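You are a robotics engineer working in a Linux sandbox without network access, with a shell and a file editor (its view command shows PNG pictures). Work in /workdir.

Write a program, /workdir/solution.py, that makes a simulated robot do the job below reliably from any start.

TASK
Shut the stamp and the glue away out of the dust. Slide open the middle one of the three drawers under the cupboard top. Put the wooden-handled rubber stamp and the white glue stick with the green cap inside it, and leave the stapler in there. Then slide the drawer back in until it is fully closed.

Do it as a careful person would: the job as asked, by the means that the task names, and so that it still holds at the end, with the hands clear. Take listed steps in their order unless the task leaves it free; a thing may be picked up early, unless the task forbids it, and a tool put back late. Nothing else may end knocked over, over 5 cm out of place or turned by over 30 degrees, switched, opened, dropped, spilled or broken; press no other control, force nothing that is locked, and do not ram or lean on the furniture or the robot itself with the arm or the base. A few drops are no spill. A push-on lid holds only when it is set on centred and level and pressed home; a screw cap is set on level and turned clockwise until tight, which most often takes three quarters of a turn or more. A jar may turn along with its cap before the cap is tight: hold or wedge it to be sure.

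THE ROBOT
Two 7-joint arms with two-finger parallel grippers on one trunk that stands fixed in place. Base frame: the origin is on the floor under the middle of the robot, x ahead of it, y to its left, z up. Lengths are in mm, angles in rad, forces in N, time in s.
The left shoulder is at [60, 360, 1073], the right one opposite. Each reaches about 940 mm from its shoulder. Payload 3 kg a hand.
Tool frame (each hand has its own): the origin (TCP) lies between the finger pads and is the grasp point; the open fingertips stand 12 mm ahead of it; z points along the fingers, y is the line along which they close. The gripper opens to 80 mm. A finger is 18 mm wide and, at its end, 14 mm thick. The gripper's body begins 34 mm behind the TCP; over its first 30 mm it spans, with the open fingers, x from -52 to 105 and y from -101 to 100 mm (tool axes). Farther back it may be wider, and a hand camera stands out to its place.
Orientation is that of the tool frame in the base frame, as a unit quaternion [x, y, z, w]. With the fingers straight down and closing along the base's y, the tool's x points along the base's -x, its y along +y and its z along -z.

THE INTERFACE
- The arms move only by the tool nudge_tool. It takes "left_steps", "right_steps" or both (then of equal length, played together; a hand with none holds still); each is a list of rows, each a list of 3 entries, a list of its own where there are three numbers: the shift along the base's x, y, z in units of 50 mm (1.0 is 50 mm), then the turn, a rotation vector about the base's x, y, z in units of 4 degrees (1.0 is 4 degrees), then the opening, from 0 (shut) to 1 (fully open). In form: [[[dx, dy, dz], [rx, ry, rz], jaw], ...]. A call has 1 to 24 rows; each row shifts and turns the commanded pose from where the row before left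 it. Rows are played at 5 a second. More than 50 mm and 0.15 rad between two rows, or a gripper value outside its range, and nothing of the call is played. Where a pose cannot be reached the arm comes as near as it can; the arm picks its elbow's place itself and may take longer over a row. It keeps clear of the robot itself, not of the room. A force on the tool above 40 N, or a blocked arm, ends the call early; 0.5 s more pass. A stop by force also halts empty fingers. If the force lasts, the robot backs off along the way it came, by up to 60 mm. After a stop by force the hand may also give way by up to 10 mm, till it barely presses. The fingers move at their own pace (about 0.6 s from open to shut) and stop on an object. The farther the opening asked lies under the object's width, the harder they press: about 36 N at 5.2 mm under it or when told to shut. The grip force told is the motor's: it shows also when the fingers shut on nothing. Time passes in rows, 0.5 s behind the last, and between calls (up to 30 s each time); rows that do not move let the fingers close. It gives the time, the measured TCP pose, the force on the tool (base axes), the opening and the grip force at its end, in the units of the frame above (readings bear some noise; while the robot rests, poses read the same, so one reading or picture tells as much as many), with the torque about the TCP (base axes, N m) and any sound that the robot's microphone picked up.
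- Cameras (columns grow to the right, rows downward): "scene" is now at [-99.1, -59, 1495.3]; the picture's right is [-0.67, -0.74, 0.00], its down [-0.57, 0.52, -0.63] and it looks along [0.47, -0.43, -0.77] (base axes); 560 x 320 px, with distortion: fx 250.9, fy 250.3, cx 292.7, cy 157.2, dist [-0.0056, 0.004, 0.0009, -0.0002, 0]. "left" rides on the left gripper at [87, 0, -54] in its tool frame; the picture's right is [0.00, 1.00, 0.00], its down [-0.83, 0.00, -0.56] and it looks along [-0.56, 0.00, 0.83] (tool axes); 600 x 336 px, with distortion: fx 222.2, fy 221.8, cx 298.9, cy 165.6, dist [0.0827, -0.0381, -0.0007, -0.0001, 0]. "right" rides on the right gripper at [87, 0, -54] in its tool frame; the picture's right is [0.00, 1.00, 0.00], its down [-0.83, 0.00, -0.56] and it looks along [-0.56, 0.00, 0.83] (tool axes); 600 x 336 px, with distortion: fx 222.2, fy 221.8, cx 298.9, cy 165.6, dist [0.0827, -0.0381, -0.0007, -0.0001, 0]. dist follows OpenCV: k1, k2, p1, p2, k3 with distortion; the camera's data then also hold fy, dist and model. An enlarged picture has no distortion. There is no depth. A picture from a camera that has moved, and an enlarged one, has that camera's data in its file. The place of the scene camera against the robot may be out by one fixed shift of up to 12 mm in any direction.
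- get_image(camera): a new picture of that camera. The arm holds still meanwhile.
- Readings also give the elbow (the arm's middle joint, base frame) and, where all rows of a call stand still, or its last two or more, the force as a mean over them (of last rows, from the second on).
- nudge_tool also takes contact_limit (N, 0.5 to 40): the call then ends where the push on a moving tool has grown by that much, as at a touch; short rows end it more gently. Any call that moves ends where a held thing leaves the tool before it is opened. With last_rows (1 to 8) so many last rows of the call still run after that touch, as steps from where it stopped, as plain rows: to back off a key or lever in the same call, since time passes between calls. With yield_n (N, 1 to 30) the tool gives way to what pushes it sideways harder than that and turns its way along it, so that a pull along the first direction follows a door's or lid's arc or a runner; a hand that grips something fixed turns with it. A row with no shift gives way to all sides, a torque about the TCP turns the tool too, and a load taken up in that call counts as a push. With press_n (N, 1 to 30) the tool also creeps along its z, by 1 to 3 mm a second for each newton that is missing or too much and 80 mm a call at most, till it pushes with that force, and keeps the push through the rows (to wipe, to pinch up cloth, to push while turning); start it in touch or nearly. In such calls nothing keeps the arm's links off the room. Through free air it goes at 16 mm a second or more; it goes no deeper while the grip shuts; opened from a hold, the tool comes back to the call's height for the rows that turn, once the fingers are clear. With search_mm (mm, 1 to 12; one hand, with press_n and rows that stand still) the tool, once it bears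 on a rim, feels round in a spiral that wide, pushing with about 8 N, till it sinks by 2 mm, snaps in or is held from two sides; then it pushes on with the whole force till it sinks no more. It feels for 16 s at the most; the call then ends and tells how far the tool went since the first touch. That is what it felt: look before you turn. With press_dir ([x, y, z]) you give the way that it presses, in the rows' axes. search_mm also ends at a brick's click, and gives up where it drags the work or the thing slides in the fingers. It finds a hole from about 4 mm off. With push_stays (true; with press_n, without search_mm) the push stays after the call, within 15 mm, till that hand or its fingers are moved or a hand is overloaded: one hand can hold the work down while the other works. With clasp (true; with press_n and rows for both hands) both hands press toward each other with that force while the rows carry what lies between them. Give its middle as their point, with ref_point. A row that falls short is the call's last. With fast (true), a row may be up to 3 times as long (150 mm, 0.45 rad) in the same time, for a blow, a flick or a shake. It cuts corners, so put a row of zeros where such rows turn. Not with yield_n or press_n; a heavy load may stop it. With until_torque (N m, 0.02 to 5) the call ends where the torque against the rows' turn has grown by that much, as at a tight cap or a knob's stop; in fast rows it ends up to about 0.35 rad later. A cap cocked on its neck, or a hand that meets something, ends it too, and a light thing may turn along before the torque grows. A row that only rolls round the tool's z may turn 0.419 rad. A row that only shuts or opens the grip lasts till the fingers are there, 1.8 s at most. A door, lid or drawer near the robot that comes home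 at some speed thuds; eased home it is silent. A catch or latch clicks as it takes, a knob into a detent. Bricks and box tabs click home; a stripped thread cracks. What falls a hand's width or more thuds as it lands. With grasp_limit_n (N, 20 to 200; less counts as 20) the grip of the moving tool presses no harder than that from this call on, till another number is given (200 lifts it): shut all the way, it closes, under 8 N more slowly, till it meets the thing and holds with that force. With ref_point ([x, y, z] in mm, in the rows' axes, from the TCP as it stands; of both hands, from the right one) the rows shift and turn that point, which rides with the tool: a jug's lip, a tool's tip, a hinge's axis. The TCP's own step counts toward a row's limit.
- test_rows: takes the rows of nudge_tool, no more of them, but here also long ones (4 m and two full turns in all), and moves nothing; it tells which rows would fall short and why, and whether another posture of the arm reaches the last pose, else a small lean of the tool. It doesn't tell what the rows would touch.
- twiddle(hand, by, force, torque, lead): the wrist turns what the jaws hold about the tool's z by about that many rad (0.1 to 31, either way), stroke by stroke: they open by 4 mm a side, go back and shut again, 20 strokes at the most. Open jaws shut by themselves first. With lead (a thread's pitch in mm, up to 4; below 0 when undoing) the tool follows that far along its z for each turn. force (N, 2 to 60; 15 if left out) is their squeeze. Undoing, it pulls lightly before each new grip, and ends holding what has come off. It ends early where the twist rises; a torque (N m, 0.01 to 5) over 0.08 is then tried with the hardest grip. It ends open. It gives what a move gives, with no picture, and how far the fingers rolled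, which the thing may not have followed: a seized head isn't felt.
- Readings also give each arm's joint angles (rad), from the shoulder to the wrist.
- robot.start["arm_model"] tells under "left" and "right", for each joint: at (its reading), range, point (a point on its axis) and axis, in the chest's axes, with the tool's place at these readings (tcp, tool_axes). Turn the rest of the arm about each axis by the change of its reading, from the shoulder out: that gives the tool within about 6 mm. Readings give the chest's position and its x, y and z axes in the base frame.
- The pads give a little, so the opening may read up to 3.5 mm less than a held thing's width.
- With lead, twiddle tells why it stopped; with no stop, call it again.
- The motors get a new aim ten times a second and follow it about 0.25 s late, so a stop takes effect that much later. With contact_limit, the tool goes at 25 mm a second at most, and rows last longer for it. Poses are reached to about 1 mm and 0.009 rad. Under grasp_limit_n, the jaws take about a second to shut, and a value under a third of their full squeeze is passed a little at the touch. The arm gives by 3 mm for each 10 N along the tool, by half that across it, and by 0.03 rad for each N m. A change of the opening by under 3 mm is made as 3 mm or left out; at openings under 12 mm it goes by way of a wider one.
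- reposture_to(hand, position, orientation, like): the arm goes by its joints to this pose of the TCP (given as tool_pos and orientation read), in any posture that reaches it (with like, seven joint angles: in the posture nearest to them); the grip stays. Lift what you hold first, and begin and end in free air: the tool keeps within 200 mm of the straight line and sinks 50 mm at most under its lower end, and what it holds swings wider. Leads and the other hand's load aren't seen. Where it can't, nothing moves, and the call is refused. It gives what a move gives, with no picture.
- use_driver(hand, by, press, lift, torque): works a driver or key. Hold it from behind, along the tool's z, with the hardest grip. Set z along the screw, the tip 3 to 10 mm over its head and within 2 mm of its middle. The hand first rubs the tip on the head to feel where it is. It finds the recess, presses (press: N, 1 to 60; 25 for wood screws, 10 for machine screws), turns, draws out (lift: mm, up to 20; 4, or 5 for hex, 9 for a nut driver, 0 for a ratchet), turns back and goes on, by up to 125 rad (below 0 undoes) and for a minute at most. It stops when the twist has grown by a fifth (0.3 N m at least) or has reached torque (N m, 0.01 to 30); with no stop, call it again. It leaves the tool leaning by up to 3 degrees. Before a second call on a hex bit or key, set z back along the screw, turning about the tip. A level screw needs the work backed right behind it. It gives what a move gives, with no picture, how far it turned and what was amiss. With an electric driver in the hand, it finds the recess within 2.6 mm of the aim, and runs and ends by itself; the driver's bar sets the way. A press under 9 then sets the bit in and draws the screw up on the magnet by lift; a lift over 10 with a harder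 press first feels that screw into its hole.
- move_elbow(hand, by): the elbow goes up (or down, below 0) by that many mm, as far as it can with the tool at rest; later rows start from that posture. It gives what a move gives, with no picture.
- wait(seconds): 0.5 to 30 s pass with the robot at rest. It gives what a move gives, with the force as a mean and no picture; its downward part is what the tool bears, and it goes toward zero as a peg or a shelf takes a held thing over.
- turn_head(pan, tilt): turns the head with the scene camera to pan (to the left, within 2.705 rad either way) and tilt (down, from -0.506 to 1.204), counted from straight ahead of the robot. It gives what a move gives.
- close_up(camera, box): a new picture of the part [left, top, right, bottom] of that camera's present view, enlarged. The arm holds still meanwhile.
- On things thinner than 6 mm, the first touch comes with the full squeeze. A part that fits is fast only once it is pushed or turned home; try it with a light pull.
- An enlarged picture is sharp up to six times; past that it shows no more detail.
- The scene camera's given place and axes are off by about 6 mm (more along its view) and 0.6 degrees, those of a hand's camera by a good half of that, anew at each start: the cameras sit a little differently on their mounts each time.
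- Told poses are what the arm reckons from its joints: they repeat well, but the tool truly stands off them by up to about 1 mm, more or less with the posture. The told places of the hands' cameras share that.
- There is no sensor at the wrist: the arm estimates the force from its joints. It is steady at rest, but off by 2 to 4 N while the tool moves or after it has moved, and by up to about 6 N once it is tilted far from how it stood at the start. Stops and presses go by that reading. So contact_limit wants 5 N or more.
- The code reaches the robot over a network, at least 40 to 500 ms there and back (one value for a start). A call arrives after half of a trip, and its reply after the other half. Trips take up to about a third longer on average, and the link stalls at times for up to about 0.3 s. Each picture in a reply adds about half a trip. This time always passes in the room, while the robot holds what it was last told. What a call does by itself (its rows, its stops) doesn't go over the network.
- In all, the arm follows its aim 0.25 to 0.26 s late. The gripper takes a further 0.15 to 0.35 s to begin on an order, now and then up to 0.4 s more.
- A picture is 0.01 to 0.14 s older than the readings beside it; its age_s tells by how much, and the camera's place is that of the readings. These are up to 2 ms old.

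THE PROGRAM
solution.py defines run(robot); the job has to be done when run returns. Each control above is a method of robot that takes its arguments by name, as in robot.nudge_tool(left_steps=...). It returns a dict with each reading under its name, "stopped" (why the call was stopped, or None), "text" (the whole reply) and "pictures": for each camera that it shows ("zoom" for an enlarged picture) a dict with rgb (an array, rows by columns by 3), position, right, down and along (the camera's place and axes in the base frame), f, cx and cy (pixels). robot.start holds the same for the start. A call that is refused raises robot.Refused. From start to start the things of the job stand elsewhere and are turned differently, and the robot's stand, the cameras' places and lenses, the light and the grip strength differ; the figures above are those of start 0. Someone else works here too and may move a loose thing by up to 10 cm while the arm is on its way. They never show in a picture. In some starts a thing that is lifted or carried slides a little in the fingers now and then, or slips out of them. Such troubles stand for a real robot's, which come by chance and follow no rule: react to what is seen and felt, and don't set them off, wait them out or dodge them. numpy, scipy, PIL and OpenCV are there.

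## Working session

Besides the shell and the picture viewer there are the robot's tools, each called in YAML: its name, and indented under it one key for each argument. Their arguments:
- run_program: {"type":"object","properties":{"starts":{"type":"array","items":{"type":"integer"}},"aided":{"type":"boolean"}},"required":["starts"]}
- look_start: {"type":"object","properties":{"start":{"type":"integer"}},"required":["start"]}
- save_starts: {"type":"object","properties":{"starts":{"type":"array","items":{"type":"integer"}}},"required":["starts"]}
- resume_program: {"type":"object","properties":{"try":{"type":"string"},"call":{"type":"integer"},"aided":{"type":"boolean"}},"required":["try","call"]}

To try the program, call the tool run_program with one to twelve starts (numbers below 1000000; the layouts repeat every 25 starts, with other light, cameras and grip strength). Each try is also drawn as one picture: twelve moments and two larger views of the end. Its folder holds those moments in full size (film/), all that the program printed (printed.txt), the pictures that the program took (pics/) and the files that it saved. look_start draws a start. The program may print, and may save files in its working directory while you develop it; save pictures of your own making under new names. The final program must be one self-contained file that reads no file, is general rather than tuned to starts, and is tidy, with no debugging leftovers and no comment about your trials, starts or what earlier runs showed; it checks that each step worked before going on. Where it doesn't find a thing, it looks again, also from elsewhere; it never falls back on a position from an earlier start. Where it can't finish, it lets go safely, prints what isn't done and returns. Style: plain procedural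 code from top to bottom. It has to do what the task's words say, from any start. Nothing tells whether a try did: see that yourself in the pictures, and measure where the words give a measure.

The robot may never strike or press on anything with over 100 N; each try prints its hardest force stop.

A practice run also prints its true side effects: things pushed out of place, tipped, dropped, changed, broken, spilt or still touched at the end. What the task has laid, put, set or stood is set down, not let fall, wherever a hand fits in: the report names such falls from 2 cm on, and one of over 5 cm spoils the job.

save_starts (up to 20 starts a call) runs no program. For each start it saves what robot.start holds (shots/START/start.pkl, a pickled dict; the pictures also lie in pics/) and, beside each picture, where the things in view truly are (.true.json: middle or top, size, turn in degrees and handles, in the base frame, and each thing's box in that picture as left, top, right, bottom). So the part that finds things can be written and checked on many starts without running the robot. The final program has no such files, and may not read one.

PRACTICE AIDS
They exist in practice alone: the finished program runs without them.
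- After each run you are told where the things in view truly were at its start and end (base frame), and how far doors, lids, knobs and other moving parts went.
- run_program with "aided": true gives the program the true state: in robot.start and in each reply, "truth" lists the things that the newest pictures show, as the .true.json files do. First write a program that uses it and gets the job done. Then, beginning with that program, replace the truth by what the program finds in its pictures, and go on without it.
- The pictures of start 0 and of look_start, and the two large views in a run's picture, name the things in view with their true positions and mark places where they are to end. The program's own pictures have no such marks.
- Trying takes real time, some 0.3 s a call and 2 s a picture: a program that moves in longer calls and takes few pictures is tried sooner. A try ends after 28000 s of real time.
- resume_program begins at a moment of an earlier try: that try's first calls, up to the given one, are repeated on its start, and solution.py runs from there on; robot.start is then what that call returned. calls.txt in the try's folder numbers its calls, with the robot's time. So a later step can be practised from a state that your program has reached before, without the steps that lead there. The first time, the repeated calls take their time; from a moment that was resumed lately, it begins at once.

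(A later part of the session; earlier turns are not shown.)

```bash
cd /workdir; ls; wc -l src/*.py dev/*.py; cat src/10_model.py src/20_motion.py
```

```text
__pycache__
build.sh
dev
pics
runs
shots
solution.py
src
start0
   272 src/10_model.py
    98 src/20_motion.py
   248 src/30_see.py
   117 src/35_look.py
   337 src/40_plan.py
    59 dev/aid_run.py
    47 dev/aid_see.py
    21 dev/c1.py
    34 dev/c2.py
    18 dev/cam.py
    23 dev/e1.py
    18 dev/e2.py
    39 dev/e3.py
    40 dev/e4.py
    17 dev/e5.py
    40 dev/fake.py
    70 dev/hooks.py
    68 dev/kin.py
    38 dev/lib0.py
    12 dev/mont.py
    10 dev/mp.py
    18 dev/ov.py
    25 dev/pull.py
    53 dev/smoke.py
    21 dev/t1.py
    20 dev/t2.py
    10 dev/t3.py
    11 dev/v0.py
     5 dev/v1.py
    25 dev/v10.py
    23 dev/v11.py
    18 dev/v12.py
    11 dev/v2.py
    11 dev/v3.py
    25 dev/v4.py
    25 dev/v5.py
    44 dev/v6.py
    27 dev/v7.py
    11 dev/v8.py
    33 dev/v9.py
  2042 total
"""Open the middle drawer, put the rubber stamp and the glue stick into it, and shut it.

Lengths are in mm. A tool pose is (x, y, z, yaw, roll, tilt) with the angles in degrees: all zero
is fingers down, closing along y; tilt leans the hand about the line along which the fingers close.
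A thing's place is (x, y, z of the middle of its foot, yaw, lean); lean is 0 standing and 90 lying.
"""
import cv2
import numpy as np
from scipy import ndimage
from scipy.spatial.transform import Rotation

# The cupboard. x and y count from the middle of the shut middle drawer's handle, z from the floor.
HANDLE_Z = 705
HANDLE_HALF = 48
DRAWER_PITCH = 231
TOP_Z = 800
TOP_X = (26, 458)
TOP_HALF = 364
PANEL_X = (32, 50)
PANEL_Z = 771
WALL_Z = 747
INSIDE_X = 60
INSIDE_HALF = 99
FLOOR_Z = 649
OPEN_BY = 278

# The two things: their width between the fingers, and the height at which they are gripped.
THINGS = ("stamp", "glue")
WIDTH = {"stamp": 30, "glue": 24}
GRIP_Z = {"stamp": 58, "glue": 76}

# The right arm (the left one is its mirror image): link lengths, joint ranges, resting postures.
LINKS = [(0, 333, 0), (0, 0, -1), (0, 316, 1), (82.5, 0, 1), (-82.5, 384, -1), (0, 0, 1), (88, 0, 1)]
JOINT_SIGN = np.array([1, 1, 1, -1, 1, -1, 1])
JOINT_ZERO = np.array([0, 0, 0, 0, 0, np.pi, np.pi / 4])
JOINT_LOW = np.array([-2.862, -1.728, -1.8, 0.55, -2.862, -0.576, -3.648])
JOINT_HIGH = np.array([2.862, 1.728, 1.8, 3.037, 2.862, 3.124, 2.077])
ARM_BASE = np.array([60, -360, 740])
MIRROR = {"right": np.array([1, 1, 1, 1, 1, 1]), "left": np.array([1, -1, 1, -1, -1, 1])}
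HOME = {"right": np.array([440.0, -220, 1060, 0, 0, 0]), "left": np.array([420.0, 140, 1060, 0, 0, 0])}
HOME_JOINTS = [0.25, -0.43, 0.1, 2.54, 0.05, 1.03, 0.3]
PARK = {"right": np.array([380.0, -400, 1260, 0, 0, 0]), "left": np.array([340.0, 400, 1150, 0, 0, 0])}
FINGERS_DOWN = np.diag([-1.0, 1.0, -1.0])

# Balls that cover an arm: link (7 is the tool frame), centre in that link's frame, radius.
BALLS = np.array(
    [(0, 0, 0, -170, 65), (0, 0, -20, -90, 65), (0, 0, -55, 0, 70), (1, 0, 0, 55, 70),
     (1, 0, -90, 10, 70), (1, 0, -170, 0, 68), (2, 10, 5, -80, 68), (2, 82, 45, 0, 70),
     (3, 0, 0, 45, 70), (3, -75, 80, 5, 68), (4, 0, 0, -230, 66), (4, 0, 25, -180, 62),
     (4, 0, 65, -125, 48), (4, 0, 83, -65, 48), (4, 0, 80, 0, 58), (4, 0, 30, 0, 58),
     (5, 0, 0, 0, 58), (5, 45, 15, 5, 58), (5, 88, 35, 0, 55), (5, 88, -10, 0, 54),
     (6, 0, 0, 70, 50), (6, 50, 50, 80, 32)]
    + [(7, 0, y, -49, 16) for y in range(-88, 89, 11)]
    + [(7, 0, y, -72, 23) for y in range(-80, 81, 20)]
    + [(7, 0, y, -92, 28) for y in range(-75, 76, 30)]
    + [(7, -41, 0, -55, 17), (7, -41, 0, -76, 17), (7, 92, 0, -66, 23), (7, 58, 0, -78, 14)], float)
BALL_LINK = BALLS[:, 0].astype(int)
NEAR = 60.0
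MIN_GAP = 4.0


class GiveUp(Exception):
    """The job cannot be carried on."""


# ---------------------------------------------------------------- arm model and clearance

def tool_axes(poses):
    """The tool's axes, as columns, for an array of poses."""
    poses = np.asarray(poses, float)
    angles = poses[..., 3:].reshape(-1, 3) * [1, 1, -1]
    axes = Rotation.from_euler("ZXY", angles, degrees=True).as_matrix() @ FINGERS_DOWN
    return axes.reshape(poses.shape[:-1] + (3, 3))


def shifted(poses, x=0.0, y=0.0, z=0.0, back=0.0):
    """The poses moved along the base's axes, and drawn back along the fingers."""
    poses = np.array(poses, float)
    poses[..., :3] += np.array([x, y, z]) - back * tool_axes(poses)[..., 2]
    return poses


def link_frames(joints):
    """The frames of the right arm's seven links and of its tool, for an array of postures."""
    angles = joints * JOINT_SIGN + JOINT_ZERO
    frame = np.eye(4)
    frame[:3, 3] = ARM_BASE
    frames = []
    for i, (offset, length, twist) in enumerate(LINKS):
        bend = np.array([[1, 0, 0, offset], [0, twist == 0, -twist, -length * twist],
                         [0, twist, twist == 0, length * (twist == 0)], [0, 0, 0, 1]], float)
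        spin = np.zeros(angles.shape[:-1] + (4, 4))
        spin[..., 0, 0] = spin[..., 1, 1] = np.cos(angles[..., i])
        spin[..., 1, 0] = np.sin(angles[..., i])
        spin[..., 0, 1] = -spin[..., 1, 0]
        spin[..., 2, 2] = spin[..., 3, 3] = 1
        frame = frame @ bend @ spin
        frames.append(frame)
    s = np.sqrt(0.5)
    frames.append(frame @ np.array([[-s, -s, 0, 0], [s, -s, 0, 0], [0, 0, 1, 207], [0, 0, 0, 1]]))
    return np.stack(frames, -3)


def steps_between(start, end, mm, degrees):
    """Poses on the straight way from start to end (without start), at most so far apart."""
    change = end - start
    count = max(np.linalg.norm(change[..., :3], axis=-1).max() / mm,
                np.linalg.norm(change[..., 3:], axis=-1).max() / degrees, 1)
    count = int(np.ceil(count - 1e-6))
    return [start + change * (i + 1) / count for i in range(count)]


def follow(hand, joints, poses):
    """Foresee the arm's postures along rows of poses: it takes the least joint motion.

    Returns the postures, and for each whether it is reached smoothly and off the joints' ends.
    """
    postures, reached = [], []
    for pose in poses:
        pose = pose * MIRROR[hand]
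        axes, before = tool_axes(pose), joints
        for _ in range(4):
            frames = link_frames(joints)
            tool = frames[:, 7]
            turn = 0.5 * np.cross(tool[:, :3, :3], axes, axis=1).sum(2)
            error = np.hstack([(pose[:, :3] - tool[:, :3, 3]) / 1000, turn])
            hinges = frames[:, :7, :3, 2] * JOINT_SIGN[:, None]
            levers = (tool[:, None, :3, 3] - frames[:, :7, :3, 3]) / 1000
            jacobian = np.concatenate([np.cross(hinges, levers), hinges], 2)
            square = jacobian.transpose(0, 2, 1) @ jacobian + 1e-5 * np.eye(6)
            joints = joints + np.clip((jacobian @ np.linalg.solve(square, error[..., None]))[..., 0], -0.5, 0.5)
        room = np.minimum(joints - JOINT_LOW, JOINT_HIGH - joints).min(1)
        room_before = np.minimum(before - JOINT_LOW, JOINT_HIGH - before).min(1)
        postures.append(joints)
        reached.append((np.abs(error).max(1) < 0.0015) & (np.abs(joints - before).max(1) < 0.45)
                       & ((room > 0.15) | (room > room_before - 0.01)))
    return np.stack(postures, 1), np.stack(reached, 1)


def arm_balls(hand, postures):
    """Where the arm's balls are, in the base frame."""
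    frames = link_frames(postures)[..., BALL_LINK, :3, :]
    centres = np.einsum("...ij,...j->...i", frames[..., :3], BALLS[:, 1:4]) + frames[..., 3]
    return centres * MIRROR[hand][:3]


def box(x, y, z):
    """A solid from three ranges: centre, half sizes, yaw and the radius added round its outline."""
    spans = np.array([x, y, z], float)
    return np.r_[spans.mean(1), np.abs(spans[:, 1] - spans[:, 0]) / 2, 0, 0]


def post(x, y, z, radius):
    """An upright cylinder as a solid."""
    return np.array([x, y, np.mean(z), 0, 0, (z[1] - z[0]) / 2, 0, radius], float)


def gaps(centres, radii, solids):
    """The least gap between balls (the last axis but one) and the solids, NEAR at the most."""
    points = centres.reshape(-1, 3).astype(np.float32)
    radii = np.broadcast_to(radii, centres.shape[:-1]).ravel()
    least = np.full(len(points), NEAR, np.float32)
    for solid in solids:
        reach = np.hypot(solid[3], solid[4]) + solid[7] if solid[6] else solid[3] + solid[7]
        close = np.flatnonzero((np.abs(points[:, 2] - solid[2]) < solid[5] + radii + NEAR)
                               & (np.abs(points[:, 0] - solid[0]) < reach + radii + NEAR))
        x, y, z = (points[close] - solid[:3]).T
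        c, s = np.cos(np.radians(solid[6])), np.sin(np.radians(solid[6]))
        across = np.hypot(np.maximum(np.abs(c * x + s * y) - solid[3], 0),
                          np.maximum(np.abs(c * y - s * x) - solid[4], 0)) - solid[7]
        gap = np.hypot(np.maximum(across, 0), np.maximum(np.abs(z) - solid[5], 0)) - radii[close]
        least[close] = np.minimum(least[close], gap)
    return least.reshape(centres.shape[:-1]).min(-1)


def finger_balls(opening):
    """Balls (x, y, z, radius) that cover both fingers, in the tool frame."""
    return np.array([(0, side * (opening / 2 + out), z, radius) for side in (-1, 1)
                     for out, z, radius in ((7, 4, 9), (8, -6, 9), (14, -18, 10), (18, -28, 10))], float)


def furniture(job):
    """The cupboard's top, its body and outer handles, the walls, the desk beside it, and the lamp."""
    solids = np.array([
        box(TOP_X, (-TOP_HALF, TOP_HALF), (778, TOP_Z)),
        box((PANEL_X[0], TOP_X[1]), (-350, 350), (0, 778)),
        box((-5, 32), (-290, -172), (699, 711)),
        box((-5, 32), (172, 290), (699, 711)),
        box((478, 900), (-2000, 2000), (0, 3000)),
        box((-2000, 900), (-900, -428), (0, 3000)),
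        box((-1200, 80), (-500, -385), (985, 1025)),
        box((-270, 480), (410, 2000), (0, 800)),
        box((435, 480), (-45, 35), (840, 1030)),
        post(345, -255, (TOP_Z, 830), 88),
        box((330, 405), (-275, -235), (830, 1100)),
        box((170, 400), (-275, -235), (1070, 1240)),
        post(130, -255, (1100, 1190), 82),
        post(155, -255, (1190, 1258), 50)])
    solids[:, :2] += job["handle"]
    return list(solids)


def drawer_solids(job, pulled):
    """The middle drawer's front, and its walls, when it is pulled out so far."""
    solids = np.array([
        box(PANEL_X, (-116, 116), (635, PANEL_Z)),
        box((PANEL_X[1], INSIDE_X), (-113, 113), (635, WALL_Z)),
        box((INSIDE_X, 410), (INSIDE_HALF, 113), (635, WALL_Z)),
        box((INSIDE_X, 410), (-113, -INSIDE_HALF), (635, WALL_Z))])
    solids[:, :2] += job["handle"] - [pulled, 0]
    return list(solids)


SHAPE = {"glue": np.array([(0, 0, z, 13) for z in range(12, 86, 12)], float),
         "stamp": np.array([(x, y, 9, 10) for x in (-23, 0, 23) for y in (-8, 8)]
                           + [(0, 0, 38, 11), (0, 0, 62, 16)], float)}


def thing_balls(name, place):
    """Balls (x, y, z, radius) that cover a thing at a place."""
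    centres = Rotation.from_euler("ZX", place[3:], degrees=True).apply(SHAPE[name][:, :3]) + place[:3]
    return np.c_[centres, SHAPE[name][:, 3]]


def thing_solids(job, without=None):
    """The stamp and the glue, where they were last seen, as solids."""
    return [post(x, y, (z - r, z + r), r) for name, place in job["place"].items() if name != without
            for x, y, z, r in thing_balls(name, place)]


def all_solids(job, without=None):
    """Everything in the room that the arms have to keep clear of."""
    solids = furniture(job) + drawer_solids(job, job["pulled"]) + job["clutter"] + thing_solids(job, without)
    if job["stapler"] is not None:
        solids.append(job["stapler"] - np.eye(8)[0] * job["pulled"])
    return solids


def robot_solids(job, hand):
    """What of the robot itself an arm has to keep clear of: platform, mast, feet, the other arm."""
    other = "left" if hand == "right" else "right"
    solids = [box((-190, 163), (-497, 497), (0, 740)), post(-150, 0, (740, 1650), 70),
              box((-75, 135), (-440, -245), (740, 870)), box((-75, 135), (245, 440), (740, 870))]
    centres = arm_balls(other, np.array(job["state"][other + "_joint angles"]))
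    keep = (BALL_LINK < 7) | (BALLS[:, 4] > 22)
    return solids + [post(x, y, (z - r, z + r), r + 15) for (x, y, z), r in zip(centres[keep], BALLS[keep, 4])]


def foresee(job, hand, ways, solids, opening, joints=None, load=None):
    """Try ways (way, waypoint, pose) on the model, starting in the present or the given postures.

    load holds for each way the balls of a carried thing in the tool frame. Returns the least gap
    at each step of each way (below zero from where the way fails), and the postures at the ends.
    """
    ways = np.asarray(ways, float)
    if joints is None:
        joints = np.tile(job["state"][hand + "_joint angles"], (len(ways), 1))
    poses = [pose for i in range(ways.shape[1] - 1) for pose in steps_between(ways[:, i], ways[:, i + 1], 20, 7)]
    postures, reached = follow(hand, joints, poses)
    poses = np.stack(poses, 1)
    centres = arm_balls(hand, postures)
    moving, lower, outer = BALL_LINK > 1, BALL_LINK <= 1, BALLS[:, 4] * (BALL_LINK > 4) > 22
    gap = gaps(centres[:, :, moving], BALLS[moving, 4], solids + robot_solids(job, hand))
    spans = np.linalg.norm(centres[:, :, lower, None] - centres[:, :, None, outer], axis=-1)
    gap = np.minimum(gap, (spans - BALLS[lower, 4, None] - BALLS[outer, 4]).min((2, 3)))
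    riding = np.tile(finger_balls(opening), (len(ways), 1, 1))
    if load is not None:
        riding = np.concatenate([riding, load], 1)
    centres = poses[:, :, None, :3] + riding[:, None, :, :3] @ tool_axes(poses).swapaxes(-1, -2)
    gap = np.minimum(gap, gaps(centres, riding[:, None, :, 3], solids))
    return np.where(np.logical_and.accumulate(reached, 1), gap, -NEAR), postures[:, -1]


# ---------------------------------------------------------------- moving the arms

def take_reading(job, reply):
    """Keep the readings of a reply."""
    job["state"] = reply
    return reply


def measured_pose(job, hand, near):
    """The hand's pose as read, with its angles in the turn nearest to those of the pose near."""
    axes = Rotation.from_quat(job["state"][hand + "_orientation"]).as_matrix() @ FINGERS_DOWN
    angles = Rotation.from_matrix(axes).as_euler("ZXY", degrees=True) * [1, 1, -1]
    return np.r_[job["state"][hand + "_tool_pos"], near[3:] + (angles - near[3:] + 180) % 360 - 180]


def drive(job, hand, way, opening, mm=36, degrees=6, **limits):
    """Move through the waypoints, so many mm and degrees a row. True if nothing stopped the hand."""
    poses = [job["pose"][hand]]
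    for target in way:
        poses += steps_between(poses[-1], np.asarray(target, float), mm, degrees)
    poses = np.array(poses)
    axes = tool_axes(poses)
    turns = Rotation.from_matrix(axes[1:] @ axes[:-1].swapaxes(1, 2)).as_rotvec(degrees=True)
    rows = [[(shift / 50).tolist(), (turn / 4).tolist(), opening / 80]
            for shift, turn in zip(np.diff(poses[:, :3], axis=0), turns)]
    for first in range(0, len(rows), 24):
        reply = take_reading(job, job["robot"].nudge_tool(**{hand + "_steps": rows[first:first + 24]}, **limits))
        job["pose"][hand] = poses[min(first + 24, len(rows))]
        if reply["stopped"] or miss(job, hand) > 15:
            job["pose"][hand] = measured_pose(job, hand, poses[min(first + 12, len(rows))])
            return False
    return True


def miss(job, hand):
    """How far the hand stands from its commanded pose; a degree counts as a mm."""
    return np.linalg.norm(measured_pose(job, hand, job["pose"][hand]) - job["pose"][hand])


def go(job, hand, way, opening, **pace):
    """A move through free air, which has to succeed."""
    arrived = drive(job, hand, way, opening, **pace)
    if arrived and miss(job, hand) > 3.5:
        job["pose"][hand] = measured_pose(job, hand, job["pose"][hand])
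        arrived = drive(job, hand, way[-1:], opening, **pace) and miss(job, hand) < 7
    if not arrived:
        raise GiveUp(f"the {hand} hand did not get where it was sent ({job['state']['stopped']})")


def set_fingers(job, hand, opening, **limits):
    """Open or shut the fingers with the hand at rest, and return the opening that they read."""
    rows = [[[0, 0, 0], [0, 0, 0], opening / 80]] * 4
    reply = take_reading(job, job["robot"].nudge_tool(**{hand + "_steps": rows}, **limits))
    if reply["stopped"]:
        job["pose"][hand] = measured_pose(job, hand, job["pose"][hand])
    return reply[hand + "_opening"]


def from_here(job, hand, *waypoints):
    """Ways that begin at the hand's present pose; each waypoint is one pose, or one for each way."""
    return np.stack(np.broadcast_arrays(*map(np.atleast_2d, (job["pose"][hand],) + waypoints)), 1)


def travel(job, hand, goal):
    """Go to a pose in free air, straight or by a higher way. False, without moving, if no way is clear."""
    here = job["pose"][hand]
    if np.abs(goal - here).max() < 1:
        return True
    halfway, home = (here + goal) / 2, np.r_[HOME[hand][:3], (here[3:] + goal[3:]) / 2]
    raised = [np.r_[pose[:2], max(pose[2], 1010), pose[3:]] for pose in (here, goal)]
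    ways = from_here(job, hand, [halfway, raised[0], shifted(here, back=60), shifted(here, z=40)],
                     [halfway, raised[1], home, home], goal)
    gap, _ = foresee(job, hand, ways, all_solids(job), 80)
    spare = np.where(gap.min(1) > -NEAR, (gap - np.minimum(gap[:, :1], 0)).min(1), -NEAR)
    if spare.max() < 0:
        return False
    score = np.where(spare < 0, -np.inf, np.minimum(spare, 20) + gap.mean(1) / 20 - np.arange(len(ways)))
    go(job, hand, ways[score.argmax(), 1:], 80)
    return True


def settle_at_home(job):
    """Go by the joints to the right arm's home posture, with the elbow up."""
    take_reading(job, job["robot"].reposture_to(
        hand="right", position=HOME["right"][:3].tolist(), orientation=[0, 1, 0, 0], like=HOME_JOINTS))
    job["pose"]["right"] = HOME["right"]
    if miss(job, "right") > 7:
        job["pose"]["right"] = measured_pose(job, "right", HOME["right"])
        raise GiveUp("the right arm did not get to its home posture")


def go_home(job):
    """Bring the right arm home; all its ways are planned from there."""
    if not travel(job, "right", HOME["right"]):
        here = job["pose"]["right"]
        drive(job, "right", [np.r_[here[:2], max(here[2], 1000), here[3:]]], 80)
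    settle_at_home(job)
```

```bash
cd /workdir; cat src/40_plan.py
```

```text
# ---------------------------------------------------------------- sliding the drawer

def way_to_handle(job):
    """Waypoints from the right hand's home to the handle, which it takes from the front left and a little above."""
    grip = np.r_[job["handle"] - [job["pulled"], 0], HANDLE_Z, 90, -65, -30]
    before = shifted(grip, back=30)
    aside = shifted(before, x=-5, y=120, z=70)
    above = np.r_[max(grip[0] - 40, 520), grip[1] + 140, 1000, 90, 0, -30]
    return [above, aside, before, grip]


def handle_reach(job):
    """How far the right hand can draw the drawer out before its wrist comes near the robot's platform."""
    way = way_to_handle(job)
    _, joints = foresee(job, "right", from_here(job, "right", *way), furniture(job), 30)
    gap, _ = foresee(job, "right", [[way[-1], shifted(way[-1], x=-280)]], furniture(job), 30, joints)
    return min(job["pulled"] + 20 * (np.minimum.accumulate(gap[0]) > 8).sum(), OPEN_BY)


def slide(job, hand, pulled):
    """Slide the held drawer gently till it is out so far. True if nothing stopped it."""
    start = job["pose"][hand]
    stroke = job["pulled"] - pulled
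    count = int(abs(stroke) / 7) + 4
    eased = (1 - np.cos(np.linspace(0, np.pi, count + 1)[1:])) / 2
    done = drive(job, hand, [shifted(start, x=stroke * part) for part in eased], 0)
    job["pulled"] -= job["pose"][hand][0] - start[0]
    return done


def slide_by_handle(job, pulled):
    """Take the handle with the right hand, slide the drawer till it is out so far, and let go."""
    go_home(job)
    way = way_to_handle(job)
    gap, _ = foresee(job, "right", from_here(job, "right", *way), furniture(job), 30)
    if gap.min() < 0:
        raise GiveUp("the right hand cannot reach the handle")
    go(job, "right", way[:-1], 30)
    drive(job, "right", way[-1:], 30, mm=6, contact_limit=12)
    if 6 < set_fingers(job, "right", 0) < 14:
        if pulled > 0:
            slide(job, "right", pulled)
        elif slide(job, "right", min(job["pulled"], 8)):
            drive(job, "right", [shifted(job["pose"]["right"], x=20)], 0, mm=0.5, contact_limit=10)
            job["pulled"] = max(job["handle"][0] - job["state"]["right_tool_pos"][0], 0)
    set_fingers(job, "right", 30)
    above, aside, _, _ = way_to_handle(job)
    go(job, "right", [shifted(job["pose"]["right"], back=30)], 30, mm=12)
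    go(job, "right", [aside, above, HOME["right"]], 30)


def slide_by_front(job, pulled):
    """Pinch the drawer's front from above with the left hand, slide it so far out, and let go."""
    go_home(job)
    if not (travel(job, "right", PARK["right"]) and travel(job, "left", HOME["left"])):
        raise GiveUp("the hands cannot change places")
    x = job["handle"][0] - job["pulled"] + np.mean(PANEL_X)
    grips = np.array([(x, job["handle"][1] + y, PANEL_Z + z, yaw, 0, -tilt * np.sign(yaw))
                      for z in (-5, 0) for y in (0, 50) for tilt in (0, 12) for yaw in (-90, 90)])
    ends = shifted(grips, x=job["pulled"] - pulled)
    ways = from_here(job, "left", shifted(grips, z=170), grips, ends, shifted(ends, z=170), HOME["left"])
    gap, _ = foresee(job, "left", ways, furniture(job) + job["clutter"] + thing_solids(job), 50)
    best = (np.minimum(gap.min(1), 10) - 0.3 * np.arange(len(grips))).argmax()
    if gap[best].min() < 2:
        raise GiveUp("the left hand cannot reach the drawer's front")
    go(job, "left", [ways[best, 1], shifted(grips[best], z=35)], 50)
    drive(job, "left", [grips[best]], 50, mm=6, contact_limit=10)
    if 13 < set_fingers(job, "left", 0) < 23:
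        slide(job, "left", pulled)
    set_fingers(job, "left", 50)
    go(job, "left", [shifted(job["pose"]["left"], z=170), HOME["left"]], 50)
    go(job, "left", [PARK["left"]], 80)


def open_drawer(job):
    """Draw the drawer out by its handle, and where the right hand runs out of room go on with the left."""
    go_home(job)
    job["handover"] = handle_reach(job)
    for _ in range(4):
        if job["pulled"] < job["handover"] - 10:
            slide_by_handle(job, job["handover"])
        elif job["pulled"] < OPEN_BY - 20:
            slide_by_front(job, OPEN_BY)
    if job["pulled"] < OPEN_BY - 60:
        raise GiveUp("the drawer did not slide open")
    look_in_drawer(job, [])


def shut_drawer(job):
    """Slide the drawer home. True if its handle is then seen in line with the other two."""
    for _ in range(5):
        if job["pulled"] > job["handover"] + 10:
            slide_by_front(job, job["handover"])
        else:
            slide_by_handle(job, 0)
            if job["pulled"] < 30 and measure_drawer(job) and job["pulled"] < 1.8:
                return True
    return False


# ---------------------------------------------------------------- planning a pick and a place

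LOOK_BACK = 95
GRASP_OPENING = 76
CARRY_Z = TOP_Z + 105
LYING_GRIP_Z = 18


def grasp_choices(job, name):
    """The grasps of a thing that the right hand can get to, with their gaps and postures."""
    place = job["place"][name]
    x, y, z = place[:3] + turned(np.array([[0, 0, GRIP_Z[name]]]), place[None])[0, 0]
    if place[4]:
        yaws = [yaw for yaw in place[3] % 180 + np.arange(-270, 271, 180) if -120 < yaw < 260]
        grasps = grid([x], [y], [TOP_Z + LYING_GRIP_Z], yaws, [0], np.arange(-48, 41, 8))
    else:
        grasps = grid([x], [y], [z], np.arange(-90, 241, 15), [0], [0, 10, -10, 20, -20, 30, -30, 38, -38, 45, -45, -53, -60])
    ways = from_here(job, "right", shifted(grasps, back=LOOK_BACK, z=40), shifted(grasps, back=LOOK_BACK), grasps)
    gap, joints = foresee(job, "right", ways, all_solids(job, name), GRASP_OPENING)
    good = gap.min(1) > (0.5 if place[4] else MIN_GAP)
    return {"pose": grasps[good], "gap": gap.min(1)[good], "joints": joints[good]}


def drawer_spots(job):
    """Where in the open drawer a thing might be stood, as (x, y, z, the hand's yaw, cost)."""
    return grid(job["handle"][0] - job["pulled"] + np.array([110, 145, 165, 177, 190, 210, 245]),
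                job["handle"][1] + np.array([-58, 58]), [FLOOR_Z], [-105, -90, -75, 0, 75, 90, 105, 180, 255], [0])


def resting_spots(job, name, yaws):
    """Free places on the cupboard, well within reach, where a thing can be put down to be gripped anew."""
    points = grid(job["handle"][0] + np.arange(80, 300, 20), job["handle"][1] + np.arange(-80, 220, 20), [TOP_Z + 12])
    room = gaps(points[:, None], 0, furniture(job)[1:] + job["clutter"] + thing_solids(job, name))
    cost = (0.5 * np.maximum(np.linalg.norm(points[:, :2] - ARM_BASE[:2], axis=1), 770)
            + 0.1 * np.linalg.norm(points[:, :2] - job["place"][name][:2], axis=1) - room + 1000 * (room < 45))
    return np.array([(*points[i, :2], TOP_Z, yaw, cost[i]) for i in np.argsort(cost)[:8] for yaw in yaws])


def plan_carry(job, name, grasps, spots, least, stand_up=False):
    """The best way (grasp, up, over, goal) from one of the grasps to one of the spots, or None.

    It keeps the least gap all along. With stand_up the hand tilts a lying thing upright on the way.
    """
    place, solids, opening = job["place"][name], all_solids(job, name), WIDTH[name] + 18
    which, where = (index.ravel() for index in np.indices((len(grasps["pose"]), len(spots))))
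    starts, spots = grasps["pose"][which], spots[where]
    goals = np.c_[spots[:, :2], spots[:, 2] + starts[:, 2] - TOP_Z, spots[:, 3], starts[:, 4:]]
    if stand_up:
        goals[:, 2] = spots[:, 2] + GRIP_Z[name]
        goals[:, 5] += 90 * np.sin(np.radians(place[3] - starts[:, 3]))
    balls = thing_balls(name, place)
    load = np.concatenate([(balls[:, :3] - starts[:, None, :3]) @ tool_axes(starts),
                           np.broadcast_to(balls[:, 3:], (len(starts), len(balls), 1))], 2)
    hand = np.vstack([BALLS[BALL_LINK == 7, 1:], finger_balls(opening)])
    riding = np.concatenate([np.tile(hand, (len(goals), 1, 1)), load], 1)
    centres = goals[:, None, :3] + riding[..., :3] @ tool_axes(goals).swapaxes(1, 2)
    centres[:, len(hand):, 2] += 18
    fit = gaps(centres, riding[..., 3], solids)
    cost = (spots[:, 4] + 0.35 * np.abs(goals[:, 5]) + 0.02 * np.abs(goals[:, 3] - starts[:, 3])
            - 0.5 * np.minimum(grasps["gap"][which], 25))
    order = np.argsort(cost - 1.5 * np.minimum(fit, 16))
    order = order[fit[order] > least]
    for first in range(0, min(len(order), 1200), 150):
        pick = order[first:first + 150]
        start, goal = starts[pick], goals[pick]
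        height = np.full(len(pick), CARRY_Z + GRIP_Z[name])
        up, over = np.c_[start[:, :2], height, start[:, 3:]], np.c_[goal[:, :2], height, goal[:, 3:]]
        rising, joints = foresee(job, "right", np.stack([start, up], 1), solids, opening, grasps["joints"][which[pick]])
        gap, _ = foresee(job, "right", np.stack([up, over, shifted(goal, z=18)], 1), solids, opening, joints, load[pick])
        gap = np.where(rising.min(1) > MIN_GAP, np.minimum(gap.min(1), fit[pick]), -NEAR)
        if gap.max() > least:
            best = np.where(gap > least, cost[pick] - 1.5 * np.minimum(gap, 16), np.inf).argmin()
            return np.array([start[best], up[best], over[best], goal[best]])
    return None


def plan_move(job, name):
    """A way that takes a thing into the drawer, or else to a place and attitude from which it can go there."""
    grasps, place = grasp_choices(job, name), job["place"][name]
    if not len(grasps["pose"]):
        return None
    resting = resting_spots(job, name, range(-90, 241, 30))
    if place[4]:
        options = [(grasps, resting, MIN_GAP, True)]
        toward_top = np.sin(np.radians(place[3] - grasps["pose"][:, 3])) > 0
        for chosen, yaws in ((toward_top, (150, 180)), (~toward_top, (-30, 0))):
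            if chosen.any():
                options.append(({key: value[chosen] for key, value in grasps.items()}, resting_spots(job, name, yaws), 0.5))
    else:
        options = [(grasps, drawer_spots(job), 7), (grasps, resting, MIN_GAP), (grasps, drawer_spots(job), 3)]
        if job["rests"][name] > 1:
            options.insert(1, options.pop())
    for option in options:
        way = plan_carry(job, name, *option)
        if way is not None:
            return way
    return None


# ---------------------------------------------------------------- picking and placing

def holds(job):
    """Whether the right hand's shut fingers have something between them."""
    return 8 < job["state"]["right_opening"] < 40


def pick_up(job, name, grasp):
    """Close in on a thing, looking twice on the way, and grip it. If that fails, withdraw and return False."""
    planned = job["place"][name]
    trusted = np.linalg.norm(planned[:3] - job["doubted"]) < 4
    outside = [shifted(grasp, back=LOOK_BACK, z=40), shifted(grasp, back=LOOK_BACK)]
    go(job, "right", outside, GRASP_OPENING)
    for back in (40, 0):
        if not (still_there(job, name) or trusted):
            job["doubted"] = planned[:3]
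            break
        aim = shifted(grasp, *(job["place"][name] - planned)[:3], back=back)
        if not drive(job, "right", [aim], GRASP_OPENING, mm=10, contact_limit=12):
            break
    else:
        if abs(set_fingers(job, "right", 0) - WIDTH[name]) < 4:
            return True
        set_fingers(job, "right", GRASP_OPENING)
    job["doubted"] = planned[:3]
    go(job, "right", outside[::-1], GRASP_OPENING, mm=20)
    return False


def set_down(job, goal):
    """Lower the held thing till it bears on something. True if that is about the height of the goal."""
    if not drive(job, "right", [shifted(goal, z=35)], 0, mm=16):
        return False
    for _ in range(3):
        height = job["pose"]["right"][2]
        drive(job, "right", [shifted(goal, z=-8)], 0, mm=2, contact_limit=6)
        now = job["pose"]["right"][2]
        if not holds(job) or now < goal[2] + 4 or now > height - 3:
            break
    return holds(job) and now < goal[2] + 26


def rise(job, height, opening):
    """Go straight up to a height. True if nothing stopped the hand."""
    here = job["pose"]["right"]
    return drive(job, "right", [np.r_[here[:2], max(here[2], height), here[3:]]], opening, mm=16)


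def move_thing(job, name, way):
    """Take a thing along a planned way. If it cannot be set down at the end, it goes back where it stood."""
    _, up, over, goal = way
    if not pick_up(job, name, way[0]):
        return
    start, job["carrying"] = job["pose"]["right"], True
    placed = (rise(job, up[2], 0) and holds(job) and drive(job, "right", [over], 0, mm=24) and holds(job)
              and set_down(job, goal))
    if not placed and holds(job):
        placed = rise(job, up[2], 0) and drive(job, "right", [np.r_[start[:2], up[2], start[3:]]], 0, mm=24)
        if not (placed and set_down(job, start)) and holds(job):
            raise GiveUp(f"the {name} could not be set down")
    opening = WIDTH[name] + 18 if holds(job) else 0
    set_fingers(job, "right", opening)
    job["carrying"] = False
    if not rise(job, up[2], opening):
        raise GiveUp("the right hand could not withdraw")
    del job["place"][name]
    job["rests"][name] += goal[2] > TOP_Z
    if job["pose"]["right"][0] < job["handle"][0] + TOP_X[0]:
        look_in_drawer(job, [name])


def in_drawer(job, name):
    """Whether a thing was last seen in the drawer."""
    return name in job["place"] and job["place"][name][2] < WALL_Z


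def fill_drawer(job):
    """Look, plan and move, over and over, till both things are in the drawer or nothing more can be done."""
    for _ in range(12):
        waiting = [name for name in THINGS if not in_drawer(job, name)]
        if not waiting:
            return
        survey(job, waiting)
        missing = [name for name in waiting if name not in job["place"]]
        if missing:
            look_in_drawer(job, missing)
        go_home(job)
        for name in sorted(set(waiting) - set(missing), key=lambda name: job["place"][name][0]):
            way = plan_move(job, name)
            if way is not None:
                move_thing(job, name, way)
                break
        else:
            return


def let_go(job):
    """After a failure: set down what is carried, open the fingers that hold something, and draw them back."""
    if job["carrying"] and holds(job):
        here = job["pose"]["right"]
        drive(job, "right", [np.r_[here[:2], FLOOR_Z + 40, here[3:]]], 0, mm=4, contact_limit=7)
    for hand in ("right", "left"):
        opening = job["state"][hand + "_opening"]
        if opening < 60:
            set_fingers(job, hand, opening + 18)
            drive(job, hand, [shifted(job["pose"][hand], back=35)], opening + 18, mm=8, contact_limit=12)


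def run(robot):
    """Do the job, and print what of it is not done."""
    job = {"robot": robot, "state": robot.start, "pose": {}, "pulled": 0, "stapler": None, "clutter": [],
           "place": {}, "carrying": False, "doubted": np.zeros(3), "rests": dict.fromkeys(THINGS, 0)}
    for hand in ("left", "right"):
        job["pose"][hand] = measured_pose(job, hand, np.zeros(6))
    shut = False
    try:
        go(job, "left", [PARK["left"]], 80)
        go(job, "right", [HOME["right"]], 80)
        settle_at_home(job)
        find_drawers(job)
        job["clutter"] = [box(*top_spans(job), (TOP_Z, TOP_Z + 100))]
        open_drawer(job)
        fill_drawer(job)
        shut = shut_drawer(job)
        go_home(job)
    except (GiveUp, robot.Refused) as trouble:
        print("Stopped:", trouble)
        try:
            let_go(job)
        except robot.Refused as refusal:
            print("The hands could not be freed:", refusal)
    for name in THINGS:
        if not in_drawer(job, name):
            print(f"Not done: the {name} was not seen in the drawer.")
    if not shut:
        print("Not done: the drawer was not seen fully closed.")
```

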